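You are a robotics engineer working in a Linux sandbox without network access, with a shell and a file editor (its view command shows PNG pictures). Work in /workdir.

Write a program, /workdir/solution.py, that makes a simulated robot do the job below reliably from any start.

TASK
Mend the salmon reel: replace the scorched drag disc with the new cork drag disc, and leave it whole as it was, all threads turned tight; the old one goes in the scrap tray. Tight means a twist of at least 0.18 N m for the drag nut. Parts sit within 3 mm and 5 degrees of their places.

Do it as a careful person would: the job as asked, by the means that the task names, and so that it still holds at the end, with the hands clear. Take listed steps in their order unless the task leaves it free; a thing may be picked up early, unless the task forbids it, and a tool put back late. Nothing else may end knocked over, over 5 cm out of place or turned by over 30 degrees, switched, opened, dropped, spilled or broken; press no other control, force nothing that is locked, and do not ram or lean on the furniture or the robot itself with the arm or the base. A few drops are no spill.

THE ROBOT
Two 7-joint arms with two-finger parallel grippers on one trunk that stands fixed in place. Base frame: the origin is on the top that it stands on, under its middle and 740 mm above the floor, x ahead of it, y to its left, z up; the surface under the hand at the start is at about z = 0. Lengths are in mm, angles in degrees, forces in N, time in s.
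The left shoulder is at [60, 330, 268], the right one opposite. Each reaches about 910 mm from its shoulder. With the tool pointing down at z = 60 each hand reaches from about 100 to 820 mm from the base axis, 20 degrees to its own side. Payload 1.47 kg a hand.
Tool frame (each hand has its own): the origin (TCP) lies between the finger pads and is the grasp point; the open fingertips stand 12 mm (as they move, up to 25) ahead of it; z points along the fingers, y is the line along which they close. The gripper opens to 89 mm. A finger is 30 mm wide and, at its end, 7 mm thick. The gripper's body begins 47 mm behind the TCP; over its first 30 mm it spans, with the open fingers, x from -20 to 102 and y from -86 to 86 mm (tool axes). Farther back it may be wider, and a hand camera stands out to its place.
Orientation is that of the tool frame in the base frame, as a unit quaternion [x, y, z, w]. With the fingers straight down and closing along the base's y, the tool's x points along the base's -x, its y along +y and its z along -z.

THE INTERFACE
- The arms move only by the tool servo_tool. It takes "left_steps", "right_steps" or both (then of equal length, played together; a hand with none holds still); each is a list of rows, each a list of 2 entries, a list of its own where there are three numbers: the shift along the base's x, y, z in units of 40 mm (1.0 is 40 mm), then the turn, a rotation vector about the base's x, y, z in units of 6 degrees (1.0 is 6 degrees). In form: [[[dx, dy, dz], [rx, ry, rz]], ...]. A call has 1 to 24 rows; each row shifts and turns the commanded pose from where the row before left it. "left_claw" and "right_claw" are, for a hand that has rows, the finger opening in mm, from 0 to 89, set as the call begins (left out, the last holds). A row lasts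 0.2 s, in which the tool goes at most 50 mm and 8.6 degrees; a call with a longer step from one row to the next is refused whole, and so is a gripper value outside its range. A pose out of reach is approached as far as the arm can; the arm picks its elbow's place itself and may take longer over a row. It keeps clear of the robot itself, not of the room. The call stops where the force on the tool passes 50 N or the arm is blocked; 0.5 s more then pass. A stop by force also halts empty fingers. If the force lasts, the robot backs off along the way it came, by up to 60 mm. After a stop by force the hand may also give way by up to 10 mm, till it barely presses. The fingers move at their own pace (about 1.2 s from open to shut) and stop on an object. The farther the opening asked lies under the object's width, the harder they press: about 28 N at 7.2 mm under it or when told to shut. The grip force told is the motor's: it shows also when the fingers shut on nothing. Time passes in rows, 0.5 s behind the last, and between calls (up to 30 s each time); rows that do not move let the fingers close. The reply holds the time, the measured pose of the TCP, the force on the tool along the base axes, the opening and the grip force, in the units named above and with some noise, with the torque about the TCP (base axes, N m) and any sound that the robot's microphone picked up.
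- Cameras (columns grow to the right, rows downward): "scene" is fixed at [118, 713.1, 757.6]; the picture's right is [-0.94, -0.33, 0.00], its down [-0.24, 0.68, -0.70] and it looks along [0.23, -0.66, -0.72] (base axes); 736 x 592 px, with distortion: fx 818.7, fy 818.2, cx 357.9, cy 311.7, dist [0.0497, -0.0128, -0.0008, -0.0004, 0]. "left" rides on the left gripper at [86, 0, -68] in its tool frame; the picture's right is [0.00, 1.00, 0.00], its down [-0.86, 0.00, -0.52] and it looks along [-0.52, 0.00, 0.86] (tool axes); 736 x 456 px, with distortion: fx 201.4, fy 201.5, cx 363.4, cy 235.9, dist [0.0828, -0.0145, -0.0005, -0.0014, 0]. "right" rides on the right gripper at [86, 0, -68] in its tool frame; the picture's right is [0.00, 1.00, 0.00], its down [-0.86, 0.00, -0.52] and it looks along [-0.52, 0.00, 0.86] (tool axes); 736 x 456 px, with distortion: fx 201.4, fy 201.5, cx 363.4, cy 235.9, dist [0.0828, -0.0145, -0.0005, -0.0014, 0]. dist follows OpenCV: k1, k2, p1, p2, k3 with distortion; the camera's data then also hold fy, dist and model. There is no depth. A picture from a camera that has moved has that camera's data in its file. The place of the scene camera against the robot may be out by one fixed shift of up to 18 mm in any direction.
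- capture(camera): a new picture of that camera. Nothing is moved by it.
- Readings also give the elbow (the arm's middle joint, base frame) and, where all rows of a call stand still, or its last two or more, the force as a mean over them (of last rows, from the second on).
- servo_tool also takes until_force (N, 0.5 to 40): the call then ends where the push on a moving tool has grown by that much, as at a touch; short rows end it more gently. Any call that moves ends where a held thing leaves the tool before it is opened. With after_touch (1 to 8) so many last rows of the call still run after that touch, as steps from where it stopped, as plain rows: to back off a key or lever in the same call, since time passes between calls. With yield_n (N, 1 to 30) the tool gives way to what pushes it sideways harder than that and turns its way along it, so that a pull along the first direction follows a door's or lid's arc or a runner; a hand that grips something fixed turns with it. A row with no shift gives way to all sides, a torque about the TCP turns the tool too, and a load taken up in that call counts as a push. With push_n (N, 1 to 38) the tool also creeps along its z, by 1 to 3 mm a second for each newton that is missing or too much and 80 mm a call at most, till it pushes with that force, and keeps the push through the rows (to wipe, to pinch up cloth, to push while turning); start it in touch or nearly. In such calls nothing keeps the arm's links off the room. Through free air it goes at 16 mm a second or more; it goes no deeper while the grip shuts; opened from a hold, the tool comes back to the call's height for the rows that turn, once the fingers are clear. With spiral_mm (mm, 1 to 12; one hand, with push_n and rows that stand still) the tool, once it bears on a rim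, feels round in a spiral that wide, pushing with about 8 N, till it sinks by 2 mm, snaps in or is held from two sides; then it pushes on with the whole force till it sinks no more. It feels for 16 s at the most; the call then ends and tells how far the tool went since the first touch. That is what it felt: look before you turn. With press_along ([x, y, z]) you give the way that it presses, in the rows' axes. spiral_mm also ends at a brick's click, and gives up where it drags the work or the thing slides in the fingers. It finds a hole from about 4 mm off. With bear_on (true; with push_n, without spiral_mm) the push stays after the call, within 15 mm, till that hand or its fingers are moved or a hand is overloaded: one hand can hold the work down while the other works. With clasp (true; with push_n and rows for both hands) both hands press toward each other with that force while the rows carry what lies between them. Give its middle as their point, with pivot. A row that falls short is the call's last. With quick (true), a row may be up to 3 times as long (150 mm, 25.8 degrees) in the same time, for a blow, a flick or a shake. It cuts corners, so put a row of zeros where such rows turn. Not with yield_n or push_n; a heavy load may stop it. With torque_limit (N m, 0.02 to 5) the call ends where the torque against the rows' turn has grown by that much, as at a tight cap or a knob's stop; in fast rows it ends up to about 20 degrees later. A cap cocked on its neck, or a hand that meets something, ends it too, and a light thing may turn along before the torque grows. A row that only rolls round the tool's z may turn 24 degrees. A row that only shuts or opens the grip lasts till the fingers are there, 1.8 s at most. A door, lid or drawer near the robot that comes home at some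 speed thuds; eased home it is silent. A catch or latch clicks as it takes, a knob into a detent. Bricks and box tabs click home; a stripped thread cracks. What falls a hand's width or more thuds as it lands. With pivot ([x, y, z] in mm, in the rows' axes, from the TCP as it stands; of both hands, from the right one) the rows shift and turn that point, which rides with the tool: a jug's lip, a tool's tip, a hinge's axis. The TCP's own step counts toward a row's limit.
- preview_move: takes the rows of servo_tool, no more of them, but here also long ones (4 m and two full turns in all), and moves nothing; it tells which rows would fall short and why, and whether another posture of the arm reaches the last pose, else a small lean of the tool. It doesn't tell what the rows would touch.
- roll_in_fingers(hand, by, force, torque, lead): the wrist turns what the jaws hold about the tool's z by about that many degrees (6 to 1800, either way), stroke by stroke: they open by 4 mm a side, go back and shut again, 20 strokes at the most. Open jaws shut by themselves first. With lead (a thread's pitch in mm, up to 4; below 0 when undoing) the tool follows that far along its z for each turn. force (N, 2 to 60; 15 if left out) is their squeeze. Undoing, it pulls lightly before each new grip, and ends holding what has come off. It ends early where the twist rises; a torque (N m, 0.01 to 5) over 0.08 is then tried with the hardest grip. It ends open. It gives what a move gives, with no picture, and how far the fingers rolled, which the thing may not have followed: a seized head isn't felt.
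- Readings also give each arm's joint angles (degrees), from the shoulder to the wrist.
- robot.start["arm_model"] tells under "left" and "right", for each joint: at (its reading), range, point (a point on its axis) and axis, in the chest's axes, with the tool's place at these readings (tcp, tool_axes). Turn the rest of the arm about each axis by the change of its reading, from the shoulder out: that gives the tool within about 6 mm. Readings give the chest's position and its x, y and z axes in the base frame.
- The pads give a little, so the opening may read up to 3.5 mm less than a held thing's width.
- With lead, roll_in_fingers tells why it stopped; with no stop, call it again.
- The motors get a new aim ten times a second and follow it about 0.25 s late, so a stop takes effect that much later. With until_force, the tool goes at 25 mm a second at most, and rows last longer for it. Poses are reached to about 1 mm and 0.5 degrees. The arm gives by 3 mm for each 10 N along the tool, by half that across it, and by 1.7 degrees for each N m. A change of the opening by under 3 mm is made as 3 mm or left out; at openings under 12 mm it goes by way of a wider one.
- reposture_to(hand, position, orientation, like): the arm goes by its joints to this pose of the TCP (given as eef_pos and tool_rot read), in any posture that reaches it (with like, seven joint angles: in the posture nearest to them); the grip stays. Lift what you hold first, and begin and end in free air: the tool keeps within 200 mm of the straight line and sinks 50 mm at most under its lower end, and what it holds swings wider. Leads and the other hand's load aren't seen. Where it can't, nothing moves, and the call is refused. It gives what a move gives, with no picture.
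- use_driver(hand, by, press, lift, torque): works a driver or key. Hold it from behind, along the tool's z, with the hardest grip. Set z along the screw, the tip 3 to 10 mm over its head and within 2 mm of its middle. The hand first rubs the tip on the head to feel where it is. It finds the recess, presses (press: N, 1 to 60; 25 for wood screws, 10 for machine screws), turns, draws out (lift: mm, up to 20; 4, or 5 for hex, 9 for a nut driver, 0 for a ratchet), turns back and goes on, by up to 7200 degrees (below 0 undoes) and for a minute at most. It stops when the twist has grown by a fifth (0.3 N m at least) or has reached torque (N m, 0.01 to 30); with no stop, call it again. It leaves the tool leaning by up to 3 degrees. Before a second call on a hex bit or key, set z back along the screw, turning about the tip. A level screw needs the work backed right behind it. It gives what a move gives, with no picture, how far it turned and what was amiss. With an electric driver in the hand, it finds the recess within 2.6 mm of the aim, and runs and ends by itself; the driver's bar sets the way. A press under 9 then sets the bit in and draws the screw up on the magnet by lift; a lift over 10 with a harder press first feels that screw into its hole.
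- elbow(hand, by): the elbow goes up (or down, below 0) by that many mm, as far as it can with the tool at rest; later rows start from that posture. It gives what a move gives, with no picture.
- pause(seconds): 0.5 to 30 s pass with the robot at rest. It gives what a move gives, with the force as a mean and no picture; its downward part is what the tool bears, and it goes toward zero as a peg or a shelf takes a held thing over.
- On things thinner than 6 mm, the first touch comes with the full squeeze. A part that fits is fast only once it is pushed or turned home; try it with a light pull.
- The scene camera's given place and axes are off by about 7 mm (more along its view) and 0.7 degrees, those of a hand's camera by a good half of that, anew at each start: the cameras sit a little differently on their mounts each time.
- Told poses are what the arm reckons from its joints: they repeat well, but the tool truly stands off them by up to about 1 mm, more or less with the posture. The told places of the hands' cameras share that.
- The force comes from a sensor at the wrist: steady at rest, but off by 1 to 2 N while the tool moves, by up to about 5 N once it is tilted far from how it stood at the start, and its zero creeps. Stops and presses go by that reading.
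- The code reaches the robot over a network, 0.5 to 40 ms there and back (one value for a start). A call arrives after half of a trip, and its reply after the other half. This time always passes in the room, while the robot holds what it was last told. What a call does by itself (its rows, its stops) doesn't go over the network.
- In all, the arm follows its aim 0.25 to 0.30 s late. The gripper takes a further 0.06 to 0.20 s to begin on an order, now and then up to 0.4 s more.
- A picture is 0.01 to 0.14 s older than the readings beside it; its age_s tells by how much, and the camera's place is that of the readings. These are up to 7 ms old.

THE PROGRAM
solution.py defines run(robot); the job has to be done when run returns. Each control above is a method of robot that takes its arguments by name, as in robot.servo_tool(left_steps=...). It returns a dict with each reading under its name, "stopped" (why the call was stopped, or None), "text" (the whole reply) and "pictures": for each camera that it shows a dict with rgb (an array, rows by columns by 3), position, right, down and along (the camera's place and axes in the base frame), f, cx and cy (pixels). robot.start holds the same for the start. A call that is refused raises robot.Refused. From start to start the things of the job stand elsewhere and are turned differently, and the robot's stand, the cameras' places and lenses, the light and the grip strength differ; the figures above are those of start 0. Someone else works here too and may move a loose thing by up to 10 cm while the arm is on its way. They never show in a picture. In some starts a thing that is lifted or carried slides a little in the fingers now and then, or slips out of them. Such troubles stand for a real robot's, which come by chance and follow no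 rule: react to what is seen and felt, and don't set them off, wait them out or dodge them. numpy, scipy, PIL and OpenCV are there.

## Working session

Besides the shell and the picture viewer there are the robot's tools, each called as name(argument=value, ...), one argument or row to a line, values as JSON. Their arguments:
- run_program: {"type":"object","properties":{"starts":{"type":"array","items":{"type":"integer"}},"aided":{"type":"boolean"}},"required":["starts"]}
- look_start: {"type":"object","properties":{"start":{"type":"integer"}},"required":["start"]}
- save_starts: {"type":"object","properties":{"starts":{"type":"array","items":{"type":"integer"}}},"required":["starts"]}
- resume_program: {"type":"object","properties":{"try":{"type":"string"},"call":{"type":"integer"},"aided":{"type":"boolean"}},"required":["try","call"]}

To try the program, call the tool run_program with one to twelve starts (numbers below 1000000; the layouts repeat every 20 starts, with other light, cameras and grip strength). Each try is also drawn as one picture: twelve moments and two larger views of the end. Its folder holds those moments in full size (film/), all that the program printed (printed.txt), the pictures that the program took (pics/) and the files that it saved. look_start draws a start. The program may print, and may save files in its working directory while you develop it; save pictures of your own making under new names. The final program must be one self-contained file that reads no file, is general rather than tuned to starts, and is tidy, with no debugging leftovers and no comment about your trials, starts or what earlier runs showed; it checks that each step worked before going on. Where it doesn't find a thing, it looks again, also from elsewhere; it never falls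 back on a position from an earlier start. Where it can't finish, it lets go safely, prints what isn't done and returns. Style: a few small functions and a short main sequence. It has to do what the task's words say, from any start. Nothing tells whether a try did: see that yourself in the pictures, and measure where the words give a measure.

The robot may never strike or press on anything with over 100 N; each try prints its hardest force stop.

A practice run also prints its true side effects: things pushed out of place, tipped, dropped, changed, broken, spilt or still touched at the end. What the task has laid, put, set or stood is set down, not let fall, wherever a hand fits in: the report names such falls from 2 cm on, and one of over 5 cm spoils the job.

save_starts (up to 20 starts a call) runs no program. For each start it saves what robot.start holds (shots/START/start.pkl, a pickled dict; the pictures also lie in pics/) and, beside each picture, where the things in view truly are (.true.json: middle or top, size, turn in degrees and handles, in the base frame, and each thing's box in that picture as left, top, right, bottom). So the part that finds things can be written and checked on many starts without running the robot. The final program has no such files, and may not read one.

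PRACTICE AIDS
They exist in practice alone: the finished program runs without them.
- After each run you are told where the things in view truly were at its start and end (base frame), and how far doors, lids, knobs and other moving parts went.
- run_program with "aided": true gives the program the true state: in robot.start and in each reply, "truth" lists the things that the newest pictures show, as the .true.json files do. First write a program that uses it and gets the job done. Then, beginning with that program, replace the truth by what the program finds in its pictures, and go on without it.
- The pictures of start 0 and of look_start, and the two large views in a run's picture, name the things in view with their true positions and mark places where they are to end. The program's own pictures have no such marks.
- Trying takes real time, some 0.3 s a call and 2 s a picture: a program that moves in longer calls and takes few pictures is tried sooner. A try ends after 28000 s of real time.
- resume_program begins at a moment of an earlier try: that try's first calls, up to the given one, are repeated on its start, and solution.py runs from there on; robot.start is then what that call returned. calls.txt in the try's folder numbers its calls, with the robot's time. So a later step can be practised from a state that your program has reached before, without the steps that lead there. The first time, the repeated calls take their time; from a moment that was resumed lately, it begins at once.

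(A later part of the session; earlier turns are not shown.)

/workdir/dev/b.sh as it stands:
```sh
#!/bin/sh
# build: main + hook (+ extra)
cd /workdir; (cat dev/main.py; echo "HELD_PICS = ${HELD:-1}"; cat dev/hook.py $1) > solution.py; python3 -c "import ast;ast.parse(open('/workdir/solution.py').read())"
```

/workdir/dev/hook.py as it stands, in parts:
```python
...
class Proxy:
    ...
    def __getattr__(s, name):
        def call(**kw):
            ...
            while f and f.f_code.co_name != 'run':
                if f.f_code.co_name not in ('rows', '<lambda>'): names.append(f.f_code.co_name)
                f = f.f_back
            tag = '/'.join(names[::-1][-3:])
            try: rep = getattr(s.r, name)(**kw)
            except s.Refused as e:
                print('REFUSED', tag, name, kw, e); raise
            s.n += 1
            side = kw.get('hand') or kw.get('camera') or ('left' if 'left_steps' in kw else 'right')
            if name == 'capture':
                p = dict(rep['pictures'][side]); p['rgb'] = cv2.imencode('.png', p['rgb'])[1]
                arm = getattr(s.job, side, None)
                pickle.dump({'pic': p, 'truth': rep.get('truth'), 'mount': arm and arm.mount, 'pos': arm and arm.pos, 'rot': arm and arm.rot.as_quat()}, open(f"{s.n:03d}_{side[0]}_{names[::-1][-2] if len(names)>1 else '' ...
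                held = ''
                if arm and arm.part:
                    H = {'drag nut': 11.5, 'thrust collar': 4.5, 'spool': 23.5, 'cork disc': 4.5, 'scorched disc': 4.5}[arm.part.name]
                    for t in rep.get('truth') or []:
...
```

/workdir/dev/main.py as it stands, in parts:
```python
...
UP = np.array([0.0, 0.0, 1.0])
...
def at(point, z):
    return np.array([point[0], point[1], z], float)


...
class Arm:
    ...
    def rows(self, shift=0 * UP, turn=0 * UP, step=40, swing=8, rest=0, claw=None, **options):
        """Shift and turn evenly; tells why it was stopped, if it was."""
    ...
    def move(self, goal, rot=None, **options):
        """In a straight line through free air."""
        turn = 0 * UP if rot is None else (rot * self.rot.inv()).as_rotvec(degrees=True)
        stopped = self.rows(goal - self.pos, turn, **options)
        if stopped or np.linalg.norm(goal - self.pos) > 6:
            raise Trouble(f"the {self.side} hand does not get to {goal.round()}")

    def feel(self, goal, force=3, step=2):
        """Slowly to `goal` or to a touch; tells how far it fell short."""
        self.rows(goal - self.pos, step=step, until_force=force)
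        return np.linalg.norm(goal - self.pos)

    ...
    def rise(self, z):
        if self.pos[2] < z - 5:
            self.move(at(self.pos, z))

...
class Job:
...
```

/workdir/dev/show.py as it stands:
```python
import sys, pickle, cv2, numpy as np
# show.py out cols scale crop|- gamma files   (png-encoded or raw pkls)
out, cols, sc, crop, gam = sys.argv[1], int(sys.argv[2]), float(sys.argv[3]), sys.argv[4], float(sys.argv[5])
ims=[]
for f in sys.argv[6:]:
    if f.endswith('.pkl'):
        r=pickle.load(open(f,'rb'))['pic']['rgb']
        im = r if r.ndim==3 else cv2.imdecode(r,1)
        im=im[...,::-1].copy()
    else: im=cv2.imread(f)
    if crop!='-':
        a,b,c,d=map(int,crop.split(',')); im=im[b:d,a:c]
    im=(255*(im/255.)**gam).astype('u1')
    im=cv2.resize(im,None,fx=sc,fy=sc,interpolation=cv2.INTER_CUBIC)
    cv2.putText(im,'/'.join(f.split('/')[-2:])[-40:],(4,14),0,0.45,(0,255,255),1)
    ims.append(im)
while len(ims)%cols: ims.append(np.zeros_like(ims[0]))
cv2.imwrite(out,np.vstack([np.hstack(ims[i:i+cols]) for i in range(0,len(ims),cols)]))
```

```bash
cd /workdir; for s in 11 4 7 15 8 19; do echo "#### $s"; grep -E 'HELD|==|heard|left the tool|would meet|passed its limit' runs/018_start$s/printed.txt | sed -E 's/np.float64|array|np.//g; s/PIC [a-z_0-9\/]+ HELD//' | cut -c1-150 | awk '!/ off / || NR%1==0' | tr '\n' '|' | sed 's/  */ /g' | fold -w 4000; echo; done
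```

```text
#### 11
 == search ('spool', ([154.5, 139.5, 41. ]))| == calibrate ([-3.99, -2.74, 8.7, 0.25, -0.08, -0.33], [159.75, 149.56, 0.0], (89.88302814948221))| == calibrate ([-2.77, 1.1, 2.88, -0.48, 0.0, 0.03], [159.65, 150.12, 0.0], (90.19741094929458))| == search ('scrap tray', ([ 230.9, -160. , 0. ]))| == find_room (4002, ([[ 310.8, -321. , 0. ]]))|165 drag nut off [-0.2 -0.6 0.1] tilt 1 w 34.7|167 drag nut off [-1.4 -1. 4.2] tilt 0 w 34.7|169 drag nut off [-1.5 -0.1 3.3] tilt 0 w 34.7|171 drag nut off [-1.5 -0.4 3.8] tilt 0 w 34.7|186 thrust collar off [-0.4 0.7 -0.6] tilt 0 w 22.0|188 thrust collar off [-0.3 0.4 -0.2] tilt 0 w 22.0|191 thrust collar off [ 0.3 0.4 -0.1] tilt 0 w 22.0|193 thrust collar off [ 0.2 -0.2 -0.1] tilt 0 w 22.0| == find_room (1698, ([[230.3, 619.6, 0. ]]))|222 spool off [-0.4 -0.4 -0.4] tilt 0 w 27.9|225 spool off [-0.6 -0.8 0.3] tilt 0 w 27.9|242 spool off [-0.1 0.2 -0.3] tilt 0 w 27.9|244 spool off [-0.2 -1.1 -0.5] tilt 0 w 27.9|247 spool off [ 0.3 -1.1 -0.2] tilt 1 w 27.9|250 spool off [-0. -0.3 -0.1] tilt 0 w 27.9|258 scorched disc off [-1.7 0. -0.6] tilt 179 w 45.6|260 scorched disc off [-1.2 -0.2 -0.8] tilt 179 w 45.6|262 scorched disc off [-1.6 -0.6 -0.8] tilt 179 w 45.6| == search ('cork disc', ([235.1, 439.3, 13. ]))| == locate ('cork disc', True_, ([234.6, 440.4, 13. ]))| == slide_on ('cork disc', True_, ([1.4, 0.7, 0.9]))| == locate ('spool', True_, ([231.3, 619.7, 0. ]))| == slide_on ('spool', True_, ([-0.1, -0.4, 0. ]))| == locate ('thrust collar', True_, ([ 349.3, -227.7, 0. ]))|377 492 r rise/_move2/move [ 349. -228. 168.4] e[90.3 -0.2] f[-1. -0.2 0.2] t-0.01 w9.6 j[23, -29, -4, 154, -2, 54, -69] the | > heard: thud|
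#### 4
 == search ('spool', ([162.4, -43.7, 41. ]))| == calibrate ([1.15, -1.09, -6.29, -0.26, 0.1, 0.09], [159.87, -49.35, 0.0], (90.15637906110936))| == calibrate ([3.84, -1.26, -9.6, -0.44, -0.04, -0.06], [160.08, -49.75, 0.0], (89.77898704637114))| == search ('scrap tray', ([ 231. , -358.5, 0. ]))| == find_room (5408, ([[ 229.9, -520.2, 0. ]]))|162 drag nut off [0.4 0.2 0.7] tilt 0 w 35.6|164 drag nut off [0. 0.3 0.5] tilt 0 w 35.6|167 drag nut off [-0.4 -0.2 0.4] tilt 0 w 35.6|170 drag nut off [-0.4 -0.5 -0.5] tilt 0 w 35.6|173 drag nut off [ 0.2 -0.1 0.7] tilt 0 w 35.6|191 thrust collar off [-0.4 -0.3 -0.6] tilt 0 w 22.0|193 thrust collar off [ 0. -0. -0.8] tilt 0 w 22.0|195 thrust collar off [-0.4 -0.3 0.1] tilt 0 w 22.0|198 thrust collar off [-0.3 -0.2 -0.5] tilt 0 w 22.0|201 thrust collar off [ 0.1 -0.5 0.1] tilt 1 w 22.0| == find_room (1904, ([[282. , 445.9, 0. ]]))|231 spool off [ 0.3 -0.5 -0.2] tilt 0 w 28.1|233 spool off [ 0.5 -0.4 -0.2] tilt 0 w 28.1|250 spool off [ 1.2 -0.6 -0.6] tilt 0 w 28.1|252 spool off [ 0.6 -0.9 0.2] tilt 0 w 28.1|255 spool off [-0.2 -0.4 0. ] tilt 0 w 28.1|262 scorched disc off [ 1.5 0.3 -1.3] tilt 170 w 46.0|264 scorched disc off [ 1.3 0.5 -1.8] tilt 170 w 46.0|266 scorched disc off [ 1.3 0.5 -1.3] tilt 170 w 46.0| == search ('cork disc', ([118.5, 169.7, 13. ]))| == locate ('cork disc', False, ([118.2, 171. , 13. ]))| == search ('cork disc', ([119. , 169.7, 13. ]))| == locate ('cork disc', False, ([118., 171., 13.]))| == search ('cork disc', ([118.5, 170. , 13. ]))| == locate ('cork disc', False, ([118.3, 170.7, 13. ]))| == search ('cork disc', ([118.2, 169.6, 13. ]))| == locate ('cork disc', False, ([118. , 170.8, 13. ]))| == search ('cork disc', ([118. , 169.7, 13. ]))|
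#### 7
 == search ('spool', ([211.9, -9.3, 41. ]))| == calibrate ([-3.74, -0.84, 7.54, -0.39, 0.16, 0.08], [210.47, 0.34, 0.0], (135.02058292404516))| == calibrate ([-2.35, -2.22, -0.36, -0.36, -0.05, -0.02], [210.6, -0.12, 0.0], (90.109729372097))| == search ('scrap tray', ([ 280.6, -308.7, 0. ]))| == find_room (3946, ([[ 280.5, -469.1, 0. ]]))|174 drag nut off [ 0.1 0.5 -0.7] tilt 2 w 35.3|176 drag nut off [-0.3 0.7 -0.4] tilt 2 w 35.3|178 drag nut off [-0.6 0.5 0.1] tilt 2 w 34.9|180 drag nut off [ 0.2 1. -0.5] tilt 3 w 34.9|183 drag nut off [ 0.2 0.4 -0.5] tilt 2 w 34.9|201 thrust collar off [-0.2 -0.6 -0.5] tilt 0 w 22.0|203 thrust collar off [ 0.1 -0.9 -0. ] tilt 1 w 22.0|205 thrust collar off [ 0.6 -0.5 -0.7] tilt 0 w 22.0|207 thrust collar off [-0.4 -0.1 0. ] tilt 0 w 22.0|210 thrust collar off [ 0.2 -0.4 -0.5] tilt 0 w 22.0| == find_room (2808, ([[281.1, 469.1, 0. ]]))|241 spool off [ 0.3 -0.1 -0.2] tilt 0 w 28.1|244 spool off [ 0.7 0.8 -0.2] tilt 0 w 28.1|262 spool off [ 0.4 -0. 2.7] tilt 1 w 28.1|264 spool off [-0.1 0.3 3.3] tilt 0 w 28.1|267 spool off [0.2 0.6 2.4] tilt 0 w 28.1|274 scorched disc off [ 1.3 0.1 -1.2] tilt 180 w 45.7|276 scorched disc off [ 1.3 0.3 -1.8] tilt 180 w 45.7|278 scorched disc off [ 1.3 0.3 -1.3] tilt 180 w 45.7| == search ('cork disc', ([ 64.7, 187.8, 13. ]))| == locate ('cork disc', True_, ([ 65.6, 187.6, 13. ]))|314 cork disc off [-1.2 0.4 -0.3] tilt 0 w 46.1|316 cork disc off [-1. 0.6 -0.1] tilt 0 w 46.1|318 cork disc off [ 0.4 -0.1 0. ] tilt 0 w 45.4|321 cork disc off [ 0.1 -0.1 0.3] tilt 1 w 45.4| == slide_on ('cork disc', True_, ([ 0.1, 0.1, -1.1]))| == locate ('spool', False, ([281.3, 470.5, 0. ]))| == search ('spool', ([281. , 468.7, 0. ]))| == locate ('spool', False, ([281.3, 470.4, 0. ]))| == search ('spool', ([281.2, 468.6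, 0. ]))| == locate ('spool', False, ([281.1, 470.3, 0. ]))| == search ('spool', ([280.7, 469. , 0. ]))| == locate ('spool', False, ([281. , 470.4, 0. ]))| == search ('spool', ([280.7, 468.9, 0. ]))| == locate ('spool', False, ([281.1, 470.6, 0. ]))| == search ('spool', ([281. , 469.2, 0. ]))|
#### 15
 == search ('spool', ([261.5, 0.2, 41. ]))| == calibrate ([1.11, 0.15, -3.1, -0.19, -0.22, -0.15], [260.72, 0.21, 0.0], (89.24221228792707))| == calibrate ([0.33, -0.68, -3.26, -0.36, 0.2, 0.06], [260.31, -0.03, 0.0], (89.58296833912048))| == search ('scrap tray', ([ 330.5, -310.8, 0. ]))| == find_room (2741, ([[ 331.4, -468.7, 0. ]]))|186 drag nut off [-0.9 0.1 0.6] tilt 0 w 35.7|188 drag nut off [-0.3 -0.2 0.2] tilt 0 w 35.7|190 drag nut off [-0.2 0.2 -0. ] tilt 0 w 35.7|193 drag nut off [ 0.1 -0.3 -0. ] tilt 1 w 35.7|209 thrust collar off [-0.1 0.6 -0.4] tilt 0 w 22.1|211 thrust collar off [0.2 0.2 0.1] tilt 0 w 22.1|213 thrust collar off [0.1 0.2 0.1] tilt 0 w 22.1|215 thrust collar off [0.8 0.2 0.1] tilt 0 w 22.1|218 thrust collar off [-0.1 -0.9 0.5] tilt 0 w 22.1| == find_room (1847, ([[330.4, 470.6, 0. ]]))|249 spool off [-0.8 0.2 0.4] tilt 0 w 27.9|252 spool off [ 0.2 0.3 -0.2] tilt 1 w 27.9|270 spool off [-0. 0.1 -0. ] tilt 1 w 27.9|272 spool off [0.4 0.9 0.3] tilt 0 w 27.9|275 spool off [ 0.5 -0.2 -0.4] tilt 0 w 27.9|282 scorched disc off [-1.4 0.2 -1.3] tilt 180 w 46.0|284 scorched disc off [-1.2 -0.9 -1.4] tilt 180 w 46.0|286 scorched disc off [-1.2 -0.7 -1.2] tilt 180 w 46.0| == search ('cork disc', ([256.4, 281.4, 13. ]))| == locate ('cork disc', True_, ([256.4, 278.5, 13. ]))|322 cork disc off [-0.7 -0.5 -0.4] tilt 0 w 45.6|324 cork disc off [-1.1 0.2 -0.2] tilt 0 w 45.6|326 cork disc off [-0.8 -0.3 -0.3] tilt 0 w 45.6|328 cork disc off [-0.7 0.3 -0.5] tilt 0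 w 45.6| == slide_on ('cork disc', True_, ([-0.7, -1.4, -2.4]))| == locate ('spool', True_, ([331.7, 471.1, 0. ]))|353 spool off [ 0.2 0.1 -0.5] tilt 0 w 27.9|355 spool off [ 0.8 -0.5 0. ] tilt 0 w 27.9|357 spool off [ 1.1 -0.4 0. ] tilt 0 w 27.9|359 spool off [ 0.1 0. -0.4] tilt 0 w 27.9|362 spool off [-0.1 0.4 0.3] tilt 0 w 27.9| == slide_on ('spool', True_, ([-0.4, 0.4, -0.1]))| == locate ('thrust collar', True_, ([ 268.3, -546.7, 0. ]))|387 thrust collar off [-0.7 -0.3 0.2] tilt 0 w 22.1|389 thrust collar off [-0.5 -0.1 -0.1] tilt 0 w 22.1|391 thrust collar off [-0.2 -0.7 0.5] tilt 1 w 22.1|393 thrust collar off [-0.1 -0.6 0.4] tilt 0 w 22.1|395 thrust collar off [-0.5 -0.5 -0.5] tilt 0 w 22.1|398 thrust collar off [-0.2 -0.2 -0.5] tilt 0 w 22.1| == slide_on ('thrust collar', True_, ([-0.1, 1. , -1.5]))| == locate ('drag nut', True_, ([ 333.2, -466.2, 0. ]))|428 drag nut off [ 0.5 -0.8 0.2] tilt 0 w 35.9|430 drag nut off [0.7 0. 0.6] tilt 0 w 35.9|432 drag nut off [ 0.5 -0.1 -0.1] tilt 0 w 35.9|434 drag nut off [ 0. -0.4 -0.3] tilt 0 w 35.9|437 drag nut off [ 0.1 -0.3 0.4] tilt 0 w 35.9| == slide_on ('drag nut', True_, ([ 0. , -0.4, -0.1]))| == nut_top 112.63637566535482|
#### 8
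 == search ('spool', ([207.7, -44.9, 41. ]))| == calibrate ([5.15, -0.52, 0.83, -0.44, -0.0, -0.07], [209.29, -49.64, 0.0], (89.66740677046903))| == calibrate ([0.33, -2.32, 0.78, -0.46, -0.2, -0.1], [209.97, -49.5, 0.0], (89.5575188843601))| == search ('scrap tray', ([ 280.8, -358.3, 0. ]))| == find_room (4172, ([[ 281.3, -518.8, 0. ]]))|156 drag nut off [ 0. -0.8 -0.1] tilt 0 w 35.6|158 drag nut off [ 0.1 -0.3 0.2] tilt 0 w 35.6|160 drag nut off [-0.6 -0.1 -0.3] tilt 1 w 35.6|163 drag nut off [ 0.7 -0.4 -0.4] tilt 0 w 35.6|166 drag nut off [ 0.3 -0.8 -0.2] tilt 0 w 35.6|183 thrust collar off [ 0.1 0.5 -0.4] tilt 0 w 22.1|185 thrust collar off [-0.2 0.4 -0.2] tilt 0 w 22.1|187 thrust collar off [-0.2 0.2 0.1] tilt 0 w 22.1|189 thrust collar off [ 0.5 0. -0.5] tilt 0 w 22.1|192 thrust collar off [ 0.4 0.5 -0.1] tilt 0 w 22.1| == find_room (1052, ([[292.4, 423.9, 0. ]]))|223 spool off [-0.2 -0.2 -0. ] tilt 1 w 28.0|225 spool off [ 0.3 -0.7 0.3] tilt 1 w 28.0|242 spool off [ 0.4 -0.3 -0.3] tilt 1 w 28.0|244 spool off [0. 0.2 0.4] tilt 1 w 28.0|247 spool off [ 0.7 -0.3 -0.2] tilt 1 w 28.0|255 scorched disc off [2.2 0.3 0.5] tilt 179 w 45.9|257 scorched disc off [ 2.3 -0.5 0.2] tilt 179 w 45.9|259 scorched disc off [ 2.3 -0.5 -0.4] tilt 179 w 45.9| == search ('cork disc', ([227.7, 158.6, 13. ]))| == locate ('cork disc', True_, ([230.1, 157.8, 13. ]))|295 cork disc off [ 0.4 0. -0.4] tilt 0 w 44.8|297 cork disc off [0.3 0.7 0. ] tilt 0 w 44.8|299 cork disc off [ 2.5 -0.1 2.1] tilt 0 w 44.5|301 cork disc off [ 3. -0. 1.4] tilt 0 w 44.5| == slide_on ('cork disc', True_, ([1.2, 2.4, 0.7]))| == locate ('spool', True_, ([292.6, 424. , 0. ]))| == locate ('spool', True_, ([293. , 424.2, 0. ]))| == locate ('spool', True_, ([293.3, 424.7, 0. ]))| == locate ('spool', True_, ([294. , 424.8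, 0. ]))|366 488 l fetch/take/feel [294.7 425.1 62.2] e[0.6 0.5] f[-0.3 -0.3 0.8] t-0.01 w44.0 j[-16, -24, -7, 172, -6, 33, -17] the for| == locate ('spool', True_, ([293.9, 424.6, 0. ]))|
#### 19
 == search ('spool', ([211.4, 152.6, 41. ]))| == calibrate ([4.41, -2.05, -2.84, -0.2, -0.26, -0.17], [210.78, 149.85, 0.0], (89.61262858790863))| == calibrate ([1.14, -1.48, -6.68, 0.18, -0.19, -0.17], [210.03, 150.3, 0.0], (90.02388582534444))| == search ('scrap tray', ([ 281.5, -158.7, 0. ]))| == find_room (3361, ([[ 310.4, -319.2, 0. ]]))|169 drag nut off [0.4 0.5 0.4] tilt 0 w 35.1|171 drag nut off [0.3 0.4 0.1] tilt 0 w 35.1|173 drag nut off [0.2 0.2 0.1] tilt 0 w 35.1|175 drag nut off [ 0.6 0.1 -0.1] tilt 0 w 35.1|191 thrust collar off [-0.5 0.5 0.2] tilt 0 w 22.1|193 thrust collar off [0. 0.3 0.5] tilt 0 w 22.1|195 thrust collar off [0.1 0.2 0.1] tilt 0 w 22.1|197 thrust collar off [-0.7 -0.6 -0.1] tilt 0 w 22.1| == find_room (4613, ([[281.6, 621. , 0. ]]))|226 spool off [-0.8 0.2 -0.1] tilt 0 w 28.1|229 spool off [-0.6 -0.1 -0.6] tilt 0 w 28.1|246 spool off [0.2 0.9 0.3] tilt 1 w 28.1|248 spool off [-0.3 1.3 -0. ] tilt 0 w 28.1|251 spool off [ 1.2 0.4 -0.5] tilt 0 w 28.1|253 340 l travel/_move2/move [281.9 620.9 269.6] e[-90.1 -0.2] f[-0.3 -0.2 0.5] t0.01 w15.6 j[-42, -22, -10, 131, -4, 70, -140] th| > heard: thud|256 scorched disc off [-1. 0.3 -1.2] tilt 179 w 46.0|258 scorched disc off [ 0.1 -0.6 -0.8] tilt 179 w 46.0|
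```

```bash
cd /workdir; sed -n '/^24[0-9]/,/^290/p' runs/018_start15/printed.txt | grep -v 'row 1$' | cut -c1-190 | head -60; sed -n '/^262/,/^330/p' runs/018_start11/printed.txt | grep -E 'PIC|TRUTH' | cut -c1-150 | head -20
```

```text
240   305 l travel/_move2/move                 [259.8  -0.1 165.3] e[-90.5  -0. ] f[0. 0. 0.] t-0.01 w88.8 j[26, -13, 32, 140, 9, 52, -39] 
241   307 l take/_move2/move                   [261.5   0.2 120.8] e[-90.5  -0.2] f[ 0.  -0.2 -0.1] t-0.02 w44.1 j[25, -8, 33, 143, 6, 43, -37] 
242   309 l lift_off/take/feel                 [260.1   0.9  96.1] e[-90.5  -0.2] f[ 0.1 -0.5 -0.1] t-0.01 w44.1 j[25, -4, 34, 145, 4, 38, -34] 
243   310 l take/_move2/move                   [261.1   0.4  96.1] e[-90.5  -0.2] f[0.1 0.  0.1] t-0.02 w44.1 j[25, -4, 34, 145, 3, 38, -34] 
244   311 l take/close_on/grip                 [260.9   0.4  95.9] e[-90.5  -0.1] f[-0.7 -0.1  0.3] t-0.03 w27.9 j[25, -4, 34, 145, 4, 38, -34] 
245   315 l remove_spool/lift_off/feel         [260.9  -0.2 169.8] e[-90.5  -0.2] f[ 0.1  0.  -2.1] t-0.02 w27.9 j[24, -14, 34, 139, 10, 53, -40] 
246   317 l rise/_move2/move                   [261.1  -0.2 389.7] e[-90.5  -0.1] f[ 0.   0.2 -2.1] t-0.02 w27.9 j[24, -19, 28, 107, 9, 90, -40] 
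247   318 l remove_spool/travel                [260.7  -0.5 390.2] e[-14.8   0.1] f[-0.1 -0.3 -2. ] t-0.02 w27.9 j[9, -22, 39, 107, 14, 91, 31] 
248   319 l travel/_move2/move                 [350.5  50.4 389.8] e[ 0.3 -0.2] f[-0.2 -0.1 -2. ] t-0.01 w27.9 j[2, -17, 34, 104, 10, 90, 35] 
249 PIC remove_spool/travel/_move2 HELD spool off [-0.8  0.2  0.4] tilt 0 w 27.9
      TRUTH reel spool [350.  50. 358.] yaw 1.0 tilt 0
250   320 l remove_spool/travel/lift_elbow     [349.8  50.  389. ] e[ 0.2 -0.2] f[-0.1 -0.2 -2. ] t-0.01 w27.9 j[2, -17, 34, 105, 10, 90, 35] 
251   321 l travel/_move2/move                 [350.   50.2 390.2] e[0.2 0.3] f[-0.5  0.1 -2. ] t-0.01 w27.9 j[2, -16, 34, 104, 9, 90, 36] 
252 PIC remove_spool/travel/_move2 HELD spool off [ 0.2  0.3 -0.2] tilt 1 w 27.9
253   325 l remove_spool/_move2/move           [350.4  50.3 390. ] e[0.2 0. ] f[-0.1 -0.7 -2.6] t0.0 w27.9 j[18, -31, -8, 153, 93, 78, -33] 
254   325 r rise/_move2/move                   [ 319.4 -420.5  390.2] e[-0.1  0.2] f[-0.4 -0.7  0. ] t-0.02 w34.0 j[-40, -39, 13, 122, 8, 96, -30] 
255   327 r travel/_move2/move                 [ 333.2 -292.1  390.1] e[ 3.1 -0.1] f[-0.5 -0.7 -0.1] t0.0 w34.0 j[-36, -44, 26, 122, 17, 98, -18] 
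256   328 r remove_spool/travel/lift_elbow     [ 333.3 -292.3  390. ] e[ 3.1 -0.1] f[-0.4 -0.6  0. ] t-0.01 w34.0 j[-14, -39, 14, 123, 8, 95, -6] 
257   330 r travel/_move2/move                 [ 350.4 -129.1  390.7] e[0.2 0.1] f[-0.6 -0.6  0.1] t-0.01 w34.0 j[-12, -29, 33, 112, 15, 93, 18] 
258   331 r remove_spool/travel/lift_elbow     [ 350.3 -129.6  390.6] e[0.3 0. ] f[-0.6 -0.6  0.2] t0.0 w34.0 j[-2, -26, 26, 112, 11, 92, 22] 
259   331 r travel/_move2/move                 [ 349.4 -130.4  388.9] e[-0.3  0.1] f[-0.4 -0.6 -0.1] t0.0 w34.0 j[-2, -27, 26, 113, 11, 92, 23] 
260   335 r remove_spool/_move2/move           [ 350.2 -130.6  389.8] e[-0.3 -0.2] f[-2.4  1.2  0.5] t-0.38 w34.0 j[12, -32, -19, 153, 80, 89, -32] 
261   336 r remove_spool/_move2/move           [349.9 -42.6 390.4] e[-0.1 -0.1] f[-2.6  0.8  0.5] t-0.41 w60.1 j[19, -30, -7, 152, 94, 78, -33] 
262   339 r remove_spool/feel                  [352.  -24.8 389.7] e[-0.1 -0.1] f[-2.9  0.8  0.5] t-0.42 w60.1 j[20, -29, -5, 151, 97, 76, -34] the force on the tool changed by as much
263   340 r remove_spool/_move2/move           [351.4 -27.3 389.9] e[-0.1 -0.1] f[-2.5  1.1  0.7] t-0.39 w60.1 j[20, -29, -5, 152, 97, 76, -34] 
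264   341 r remove_spool/close_on/grip         [351.4 -27.4 389.9] e[-0.1 -0.1] f[-2.5  0.9  0.7] t-0.39 w46.0 j[20, -29, -5, 152, 97, 76, -34] 
265   344 r remove_spool/feel                  [351.4 -42.6 390.1] e[-0.1 -0.1] f[-2.7  1.3  0.7] t-0.41 w46.0 j[19, -30, -7, 152, 94, 78, -34] 
266   345 r remove_spool/_move2/move           [ 350.8 -153.1  390.1] e[-0.1 -0.1] f[-2.8  0.8  0.5] t-0.43 w46.0 j[10, -31, -22, 152, 76, 92, -32] 
267   349 r remove_spool/_move2/move           [ 351.5 -152.5  390.6] e[0.1 0. ] f[-0.4 -0.1 -0.3] t0.0 w46.0 j[0, -28, 22, 114, 10, 92, 20] 
268   352 l remove_spool/_move2/move           [350.9  51.6 389.9] e[ 0.2 -0. ] f[-0.2  0.2 -1.6] t-0.01 w27.9 j[4, -16, 32, 104, 8, 90, 36] 
269   354 l travel/_move2/move                 [338.2 291.1 389.4] e[-56.5   0.1] f[ 0.2 -0.2 -2.2] t-0.01 w27.9 j[12, -36, -2, 122, -2, 94, -47] 
270 PIC put_aside/travel/_move2 HELD spool off [-0.   0.1 -0. ] tilt 1 w 27.9
      TRUTH reel spool [338. 291. 358.] yaw -56.0 tilt 1
271   356 l travel/_move2/move                 [331.1 470.6 390.7] e[-89.7  -0.1] f[ 0.3 -0.1 -1.3] t-0.01 w27.9 j[16, -38, -27, 118, -16, 96, -98] 
272 PIC put_aside/travel/_move2 HELD spool off [0.4 0.9 0.3] tilt 0 w 27.9
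      TRUTH reel spool [330. 470. 359.] yaw -89.0 tilt 0
273   357 l put_aside/travel/lift_elbow        [330.8 469.9 390. ] e[-90.   -0.1] f[ 0.2 -0.3 -1.7] t0.0 w27.9 j[-16, -32, -8, 119, -4, 93, -112] 
274   359 l travel/_move2/move                 [329.8 470.7 165. ] e[-90.   -0.1] f[-0.3 -0.1 -1.4] t-0.01 w27.9 j[-16, -29, -11, 154, -7, 54, -112] 
275 PIC put_aside/travel/_move2 HELD spool off [ 0.5 -0.2 -0.4] tilt 0 w 27.9
      TRUTH reel spool [330. 470. 134.] yaw -90.0 tilt 0
276   360 l set_down/_move2/move               [330.8 470.9 105.4] e[-90.   -0.1] f[ 0.   0.  -2.2] t-0.01 w27.9 j[-15, -21, -13, 160, -7, 41, -112] 
277   366 l put_aside/set_down/feel            [330.5 470.8  60.2] e[-89.8  -0.1] f[ 0.  -0.1 -1.7] t-0.02 w27.9 j[-14, -12, -14, 162, -6, 30, -113] 
278   367 l put_aside/set_down/feel            [330.8 471.1  55.1] e[-89.8  -0.1] f[-0.2 -0.2 -1.5] t-0.01 w27.9 j[-14, -11, -14, 162, -6, 29, -114] the force on the tool changed by as much
279   368 l set_down/let_go/grip               [330.9 471.1  55.2] e[-89.8  -0.1] f[0.2 0.  0.3] t-0.01 w39.7 j[-14, -11, -14, 162, -6, 29, -114] 
280   369 l rise/_move2/move                   [330.4 471.2 163.8] e[-89.8  -0. ] f[ 0.2  0.4 -0.3] t-0.01 w39.7 j[-15, -29, -12, 155, -7, 54, -111] 
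281   372 r travel/_move2/move                 [ 329.6 -311.5  390.3] e[90.1  0.1] f[-0.4 -0.4  0. ] t-0.01 w46.0 j[19, -39, -9, 123, -6, 95, -79] 
282 PIC scrap_old_disc/travel/_move2 HELD scorched disc off [-1.4  0.2 -1.3] tilt 180 w 46.0
      TRUTH reel spool [331. 471.  24.] yaw -90.0 tilt 0
      TRUTH scorched drag disc [ 330. -313.  371.] yaw 89.0 tilt 180
283   374 r travel/_move2/move                 [ 330.7 -310.8  200.2] e[89.8 -0. ] f[-0.4 -0.8 -0.3] t0.0 w46.0 j[18, -41, -12, 156, -9, 65, -78] 
284 PIC scrap_old_disc/travel/_move2 HELD scorched disc off [-1.2 -0.9 -1.4] tilt 180 w 46.0
      TRUTH scorched drag disc [ 330. -312.  181.] yaw 89.0 tilt 180
285   375 r scrap_old_disc/look                [ 330.5 -310.7  200.4] e[89.8  0.1] f[-0.5 -0.7  0.1] t-0.01 w46.0 j[18, -41, -12, 156, -9, 65, -78] 
286 PIC scrap_old_disc/look HELD scorched disc off [-1.2 -0.7 -1.2] tilt 180 w 46.0
287   376 r set_down/_move2/move               [ 331.2 -311.    79.4] e[89.8  0.2] f[-0.3 -0.3 -0.4] t0.02 w46.0 j[18, -24, -16, 167, -11, 36, -78] 
288   382 r scrap_old_disc/set_down/feel       [ 331.1 -311.3   33.8] e[89.8  0.1] f[-0.4 -0.4  0.1] t0.0 w46.0 j[19, -12, -18, 169, -10, 23, -79] 
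289   383 r scrap_old_disc/set_down/feel       [ 331.2 -311.4   27.6] e[89.8  0.2] f[ 0.  -0.8  0.2] t0.0 w46.0 j[20, -11, -18, 169, -9, 22, -80] the force on the tool changed by as much
290   385 r set_down/let_go/grip               [ 331.4 -311.3   27.5] e[89.8  0.1] f[-0.3 -0.6  0.2] t0.0 w51.2 j[20, -11, -18, 169, -9, 21, -80] 
262 PIC scrap_old_disc/look HELD scorched disc off [-1.6 -0.6 -0.8] tilt 179 w 45.6
269 PIC scrap_old_disc/look
282 PIC new/search/look
286 PIC new/search/look
293 PIC new/locate/look
296 PIC new/locate/look
302 PIC fetch/rise/_move2
304 PIC travel/rise/_move2
306 PIC fit/travel/_move2
308 PIC fit/travel/_move2
310 PIC fit/travel/_move2
313 PIC fit/travel/_move2
329 PIC new/locate/look
```

```bash
cd /workdir; ls runs/018_start15/*.pkl | sed -n '1,200p' | xargs -n1 basename | tr '\n' ' '; python3 dev/show.py /tmp/a.png 2 1.0 - 0.7 runs/018_start11/{370_r_locate,376_r_rise}.pkl runs/018_start7/424_l_locate.pkl runs/018_start4/353_l_locate.pkl runs/018_start8/378_l_locate.pkl runs/018_start19/256_r_travel.pkl
```

```text
011_l_search.pkl 015_l_search.pkl 020_l_search.pkl 026_l_search.pkl 031_l_search.pkl 036_l_search.pkl 041_l_calibrate.pkl 046_l_calibrate.pkl 050_l_calibrate.pkl 055_l_calibrate.pkl 066_r_calibrate.pkl 071_r_calibrate.pkl 075_r_calibrate.pkl 080_r_calibrate.pkl 085_r_calibrate.pkl 090_r_search.pkl 094_r_search.pkl 099_r_find_room.pkl 186_r_rise.pkl 188_r_travel.pkl 190_r_travel.pkl 193_r_travel.pkl 209_r_rise.pkl 211_r_travel.pkl 213_r_travel.pkl 215_r_travel.pkl 218_r_travel.pkl 231_l_find_room.pkl 237_l_remove_spool.pkl 249_l_travel.pkl 252_l_travel.pkl 270_l_travel.pkl 272_l_travel.pkl 275_l_travel.pkl 282_r_travel.pkl 284_r_travel.pkl 286_r_scrap_old_disc.pkl 293_r_scrap_old_disc.pkl 303_l_search.pkl 307_l_search.pkl 313_l_locate.pkl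 316_l_locate.pkl 322_l_rise.pkl 324_l_rise.pkl 326_l_travel.pkl 328_l_travel.pkl 343_l_locate.pkl 346_l_locate.pkl 353_l_rise.pkl 355_l_rise.pkl 357_l_travel.pkl 359_l_travel.pkl 362_l_travel.pkl 378_r_locate.pkl 381_r_locate.pkl 387_r_rise.pkl 389_r_rise.pkl 391_r_travel.pkl 393_r_travel.pkl 395_r_travel.pkl 398_r_travel.pkl 411_r_locate.pkl 414_r_locate.pkl 428_r_rise.pkl 430_r_rise.pkl 432_r_travel.pkl 434_r_travel.pkl 437_r_travel.pkl 
```

View /tmp/a.png

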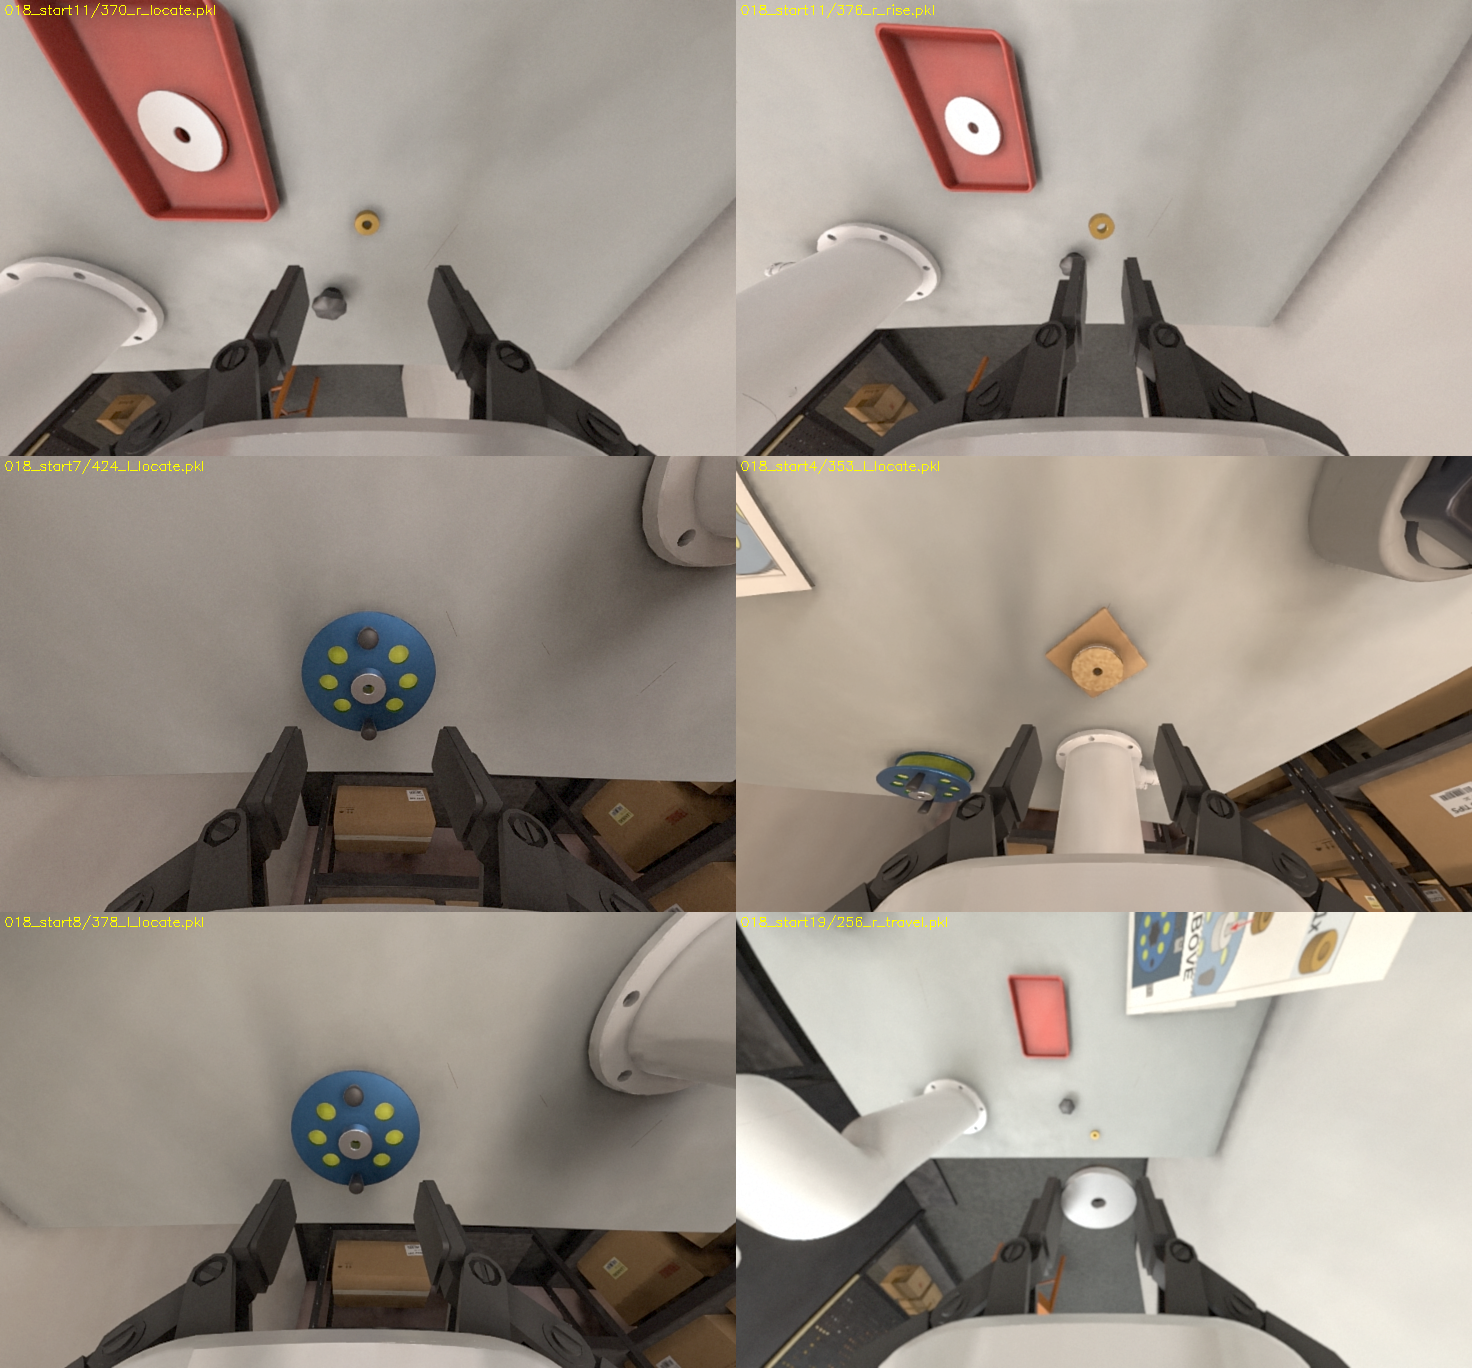

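```bash
cd /workdir; cat > dev/x3.py <<'E'
def run(robot):
    P = Proxy(robot); j = Job(P); L = j.left
    def probe(tag, p):
        L.rise(110); L.move(at(p, 110)); L.move(at(p, 72)); L.feel(at(p, 48), 3, 1.0); print('PROBE', tag, L.pos[2])
        P.capture(camera='left')
    A, B = np.array([310., 160, 0]), np.array([370., 330, 0])
    L.move(at(A, 170))
    probe('first', A)
    probe('after touch', B)
    L.rows(turn=60*UP, swing=6, push_n=6)
    L.rows(rest=2)
    probe('after twist 6N', A)
    L.rows(turn=-60*UP, swing=6, push_n=15)
    L.rows(rest=2)
    probe('after twist 15N', B)
    L.rows(shift=np.array([0,40.,0]), step=3, push_n=15)
    L.rows(rest=2)
    probe('after slide 15N', A)
    L.rows(turn=60*UP, swing=6, push_n=28)
    probe('after twist 28N', B)
    L.rise(200); P.capture(camera='left')
E
HELD=0 dev/b.sh dev/x3.py
```

```text
(no output)
```

resume_program(
  try="018_start15",
  call=245,
  aided=true,
)

```text
start 15: the program crashed; ended at 343 s after 20 calls; force stops 0; side effects: reel spool is still touched; picture: runs/019_start15/film.png
truly, at the start (base frame, mm): cork drag disc middle [256.0, 280.0, 18.0], turned -113.0 degrees; reel spool middle [260.0, 0.0, 64.0], turned -90.0 degrees; thrust collar middle [260.0, 0.0, 84.0], turned -90.0 degrees; drag nut middle [260.0, 0.0, 101.0], turned -90.0 degrees; reel scrap top [330.0, -310.0, 4.0], turned -90.0 degrees; reel leaflet middle [545.0, -125.0, 133.0], turned -97.0 degrees; disc rest middle [256.0, 280.0, 7.0], turned -113.0 degrees; scrap tray middle [330.0, -310.0, 11.0], turned -90.0 degrees
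truly, at the end (base frame, mm): cork drag disc middle [256.0, 280.0, 18.0], turned -113.0 degrees; reel spool middle [309.0, 162.0, 74.0], turned -68.0 degrees; thrust collar middle [268.0, -547.0, 5.0], turned -89.0 degrees; drag nut middle [331.0, -469.0, 12.0], turned 33.0 degrees; reel scrap top [330.0, -310.0, 4.0], turned -90.0 degrees; disc rest middle [256.0, 280.0, 7.0], turned -113.0 degrees; reel leaflet middle [545.0, -125.0, 133.0], turned -97.0 degrees; scrap tray middle [330.0, -310.0, 11.0], turned -90.0 degrees
               [369.6 328.8  64.1] e[-90.4  -0.2] f[ 0.1 -0.2 -2. ] t-0.01 w27.9 j[4, -12, -5, 161, -2, 31, -89] the force on the tool changed by as much
PROBE after touch 64.1
 10 PIC probe
      TRUTH reel spool [369. 328.  33.] yaw -90.0 tilt 0
 11   329 l                                    [371.1 329.2  63.8] e[-30.4  -0.2] f[-0.5  1.5  4.1] t-0.05 w27.9 j[-3, -12, 3, 161, 1, 30, -31] 
 12   330 l                                    [371.  329.1  63.8] e[-30.4  -0.2] f[-0.1  1.3  3.4] t-0.05 w27.9 j[-3, -12, 3, 161, 1, 30, -31] 
 13   332 l probe/rise/move                    [368.9 329.  108. ] e[-30.4  -0.1] f[-0.1  0.2 -2.2] t-0.01 w27.9 j[-2, -20, 3, 159, 1, 41, -31] 
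 14   334 l probe/move                         [311.3 159.8 109.3] e[-30.4  -0.1] f[ 0.2  0.  -2.2] t-0.01 w27.9 j[14, -23, 22, 160, 12, 42, -5] 
 15   335 l probe/move                         [309.9 160.6  72.2] e[-30.4   0.1] f[ 0.   0.1 -2. ] t0.0 w27.9 j[13, -16, 24, 162, 11, 33, -4] 
 16   337 l probe/feel                         [310.1 160.6  64.1] e[-30.4   0.1] f[-0.1 -0.2 -2.1] t-0.01 w27.9 j[13, -14, 24, 162, 11, 31, -4] the force on the tool changed by as much
PROBE after twist 6N 64.1
 17 PIC probe
      TRUTH reel spool [310. 160.  33.] yaw -30.0 tilt 0
 18   340 l                                    [313.3 157.9  61.1] e[-90.3  -0.1] f[-0.8 -0.6 14.5] t0.12 w26.0 j[21, -12, 15, 162, 6, 30, -60] 
 19   341 l                                    [313.3 157.8  61.1] e[-90.4  -0.1] f[-0.9 -1.1 14.5] t0.09 w26.0 j[21, -12, 15, 162, 6, 30, -61] 
 20   343 l probe/rise/move                    [309.5 160.4 102.7] e[-90.5  -0.1] f[ 0.1 -0.3 -2.1] t-0.02 w26.0 j[22, -22, 13, 161, 7, 40, -62] 
Traceback (most recent call last):
  File "solution.py", line 757, in run
    probe('after twist 15N', B)
    ~~~~~^^^^^^^^^^^^^^^^^^^^^^
  File "solution.py", line 746, in probe
    L.rise(110); L.move(at(p, 110)); L.move(at(p, 72)); L.feel(at(p, 48), 3, 1.0); print('PROBE', tag, L.pos[2])
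    ~~~~~~^^^^^
  File "solution.py", line 262, in rise
    self.move(at(self.pos, z))
    ~~~~~~~~~^^^^^^^^^^^^^^^^^
  File "solution.py", line 250, in move
    raise Trouble(f"the {self.side} hand does not get to {goal.round()}")
<run_path>.Trouble: the left hand does not get to [313. 158. 110.]
```

```bash
cd /workdir; cat > dev/x3.py <<'E'
def run(robot):
    P = Proxy(robot); j = Job(P); L = j.left
    reel = np.array([260.7, 0.2, 0])
    # underside of spool = pos - 54.9 ; disc 9 lower
    L.move(at(reel, 168)); L.feel(at(reel, 64 + 94.5), 3, 1)
    for k in range(14):
        L.rows(shift=np.array([0.7, 0, 0]), rest=2)
    L.rows(shift=np.array([0, 0, 20.]), rest=2)
    L.move(np.array([260., 150, 200])); P.capture(camera='left'); P.capture(camera='scene')
E
sed -i "s/side = kw.get('hand') or kw.get('camera')/side = kw.get('hand') or kw.get('camera')/" dev/hook.py
HELD=0 dev/b.sh dev/x3.py
```

```text
(no output)
```

resume_program(
  try="018_start15",
  call=245,
  aided=true,
)

```text
start 15: the program ran to its end; ended at 336 s after 20 calls; force stops 0; side effects: reel spool is still touched; picture: runs/020_start15/film.png
truly, at the start (base frame, mm): cork drag disc middle [256.0, 280.0, 18.0], turned -113.0 degrees; reel spool middle [260.0, 0.0, 64.0], turned -90.0 degrees; thrust collar middle [260.0, 0.0, 84.0], turned -90.0 degrees; drag nut middle [260.0, 0.0, 101.0], turned -90.0 degrees; reel scrap top [330.0, -310.0, 4.0], turned -90.0 degrees; reel leaflet middle [545.0, -125.0, 133.0], turned -97.0 degrees; disc rest middle [256.0, 280.0, 7.0], turned -113.0 degrees; scrap tray middle [330.0, -310.0, 11.0], turned -90.0 degrees
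truly, at the end (base frame, mm): cork drag disc middle [256.0, 280.0, 18.0], turned -113.0 degrees; reel spool middle [258.0, 150.0, 168.0], turned -90.0 degrees; thrust collar middle [268.0, -547.0, 5.0], turned -89.0 degrees; drag nut middle [331.0, -469.0, 12.0], turned 33.0 degrees; scorched drag disc middle [260.0, 0.0, 37.0], turned -94.0 degrees; reel scrap top [330.0, -310.0, 4.0], turned -90.0 degrees; disc rest middle [256.0, 280.0, 7.0], turned -113.0 degrees; scrap tray middle [330.0, -310.0, 11.0], turned -90.0 degrees; reel leaflet middle [545.0, -125.0, 133.0], turned -97.0 degrees
 [262.    0.2 163. ] e[-90.5  -0.2] f[-3.6 -0.4 -2.1] t0.0 w27.9 j[24, -13, 34, 140, 10, 52, -40] 
  6   322 l                                    [262.4  -0.  163. ] e[-90.5  -0.1] f[-4.1 -0.1 -1.4] t0.0 w27.9 j[23, -13, 34, 140, 10, 52, -40] 
  7   323 l                                    [263.   -0.1 163.1] e[-90.5  -0.2] f[-5.4 -0.2 -1.2] t-0.01 w27.9 j[23, -13, 34, 139, 10, 52, -40] 
  8   324 l                                    [263.   -0.1 163.1] e[-90.5  -0.1] f[-5.4 -0.3 -1.2] t0.0 w27.9 j[23, -13, 34, 139, 10, 52, -40] 
  9   326 l                                    [263.4  -0.1 163.1] e[-90.6  -0.2] f[-6.  -0.3 -0.9] t-0.01 w27.9 j[23, -13, 34, 139, 10, 52, -40] 
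 10   327 l                                    [263.8  -0.1 163.3] e[-90.6  -0.1] f[-6.2 -0.3 -0.3] t-0.01 w27.9 j[23, -13, 34, 139, 10, 52, -40] 
 11   328 l                                    [265.4  -0.8 164.3] e[-90.5  -0.2] f[-5.3 -0.1  1.7] t-0.01 w27.9 j[23, -12, 34, 139, 10, 52, -40] 
 12   329 l                                    [265.7  -0.8 164.3] e[-90.5  -0.2] f[-5.8 -0.2  2.2] t-0.01 w27.9 j[23, -12, 34, 139, 10, 52, -40] 
 13   330 l                                    [266.5  -1.  164.3] e[-90.6  -0.1] f[-6.5  0.2  2.6] t-0.01 w27.9 j[23, -12, 34, 139, 10, 52, -40] 
 14   332 l                                    [267.   -0.9 164.7] e[-90.5  -0.2] f[-6.3  0.   3. ] t-0.01 w27.9 j[23, -12, 34, 139, 10, 52, -40] 
 15   333 l                                    [267.9  -1.2 164.8] e[-90.6  -0.1] f[-7.   0.   3.4] t-0.01 w28.3 j[23, -12, 34, 138, 9, 52, -40] 
 16   334 l                                    [268.7  -0.9 165. ] e[-90.5  -0.1] f[-7.6 -0.2  2.7] t-0.01 w28.3 j[23, -12, 34, 138, 9, 52, -40] 
 17   335 l                                    [270.4  -0.4 182.9] e[-90.4  -0.2] f[ 0.1  0.2 -2. ] t0.0 w28.3 j[23, -14, 33, 137, 9, 55, -40] 
 18   336 l move                               [259.4 150.5 200. ] e[-90.4  -0.2] f[ 0.1 -0.2 -1.9] t0.0 w28.3 j[24, -42, 16, 156, 12, 66, -59] 
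 19 PIC 
      TRUTH cork drag disc [256. 280.  18.] yaw -113.0 tilt 0
      TRUTH reel spool [258. 150. 168.] yaw -90.0 tilt 5
      TRUTH thrust collar [ 268. -547.    5.] yaw -89.0 tilt 0
      TRUTH drag nut [ 331. -469.   12.] yaw 33.0 tilt 0
      TRUTH scorched drag disc [260.   0.  37.] yaw -94.0 tilt 0
      TRUTH disc rest [256. 280.   7.] yaw -113.0 tilt 0
      TRUTH scrap tray [ 330. -310.   11.] yaw -90.0 tilt 0
      TRUTH reel leaflet [ 545. -125.  133.] yaw -97.0 tilt 0
 20 PIC
```

```bash
cd /workdir; head -8 runs/020_start15/printed.txt | cut -c1-220; ls runs/020_start15/film; python3 - <<'E'
import cv2,glob,numpy as np
fs=sorted(glob.glob('/workdir/runs/020_start15/film/*'))
print(fs[0], cv2.imread(fs[0]).shape)
E
```

```text
  1   316 l move                               [261.   -0.2 168. ] e[-90.4  -0.2] f[ 0.1  0.  -1.7] t-0.02 w27.9 j[24, -14, 34, 140, 10, 52, -40] 
  2   318 l feel                               [260.9  -0.  162.9] e[-90.4  -0.2] f[-0.2  0.  -1.7] t0.0 w27.9 j[24, -13, 34, 140, 10, 51, -39] the force on the tool changed by as much
  3   319 l                                    [261.   -0.1 163. ] e[-90.4  -0.2] f[-0.1  0.1 -1.9] t0.0 w27.9 j[24, -13, 34, 140, 10, 51, -39] 
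  4   320 l                                    [261.9   0.2 163. ] e[-90.4  -0.1] f[-2.7 -0.1 -1.9] t-0.01 w27.9 j[24, -13, 34, 140, 10, 52, -40] 
  5   321 l                                    [262.    0.2 163. ] e[-90.5  -0.2] f[-3.6 -0.4 -2.1] t0.0 w27.9 j[24, -13, 34, 140, 10, 52, -40] 
  6   322 l                                    [262.4  -0.  163. ] e[-90.5  -0.1] f[-4.1 -0.1 -1.4] t0.0 w27.9 j[23, -13, 34, 140, 10, 52, -40] 
  7   323 l                                    [263.   -0.1 163.1] e[-90.5  -0.2] f[-5.4 -0.2 -1.2] t-0.01 w27.9 j[23, -13, 34, 139, 10, 52, -40] 
  8   324 l                                    [263.   -0.1 163.1] e[-90.5  -0.1] f[-5.4 -0.3 -1.2] t0.0 w27.9 j[23, -13, 34, 139, 10, 52, -40] 
00_311s.png
01_311s.png
02_328s.png
03_328s.png
04_328s.png
05_328s.png
06_336s.png
07_336s.png
08_336s.png
09_336s.png
10_336s.png
11_336s.png
/workdir/runs/020_start15/film/00_311s.png (400, 640, 3)
```

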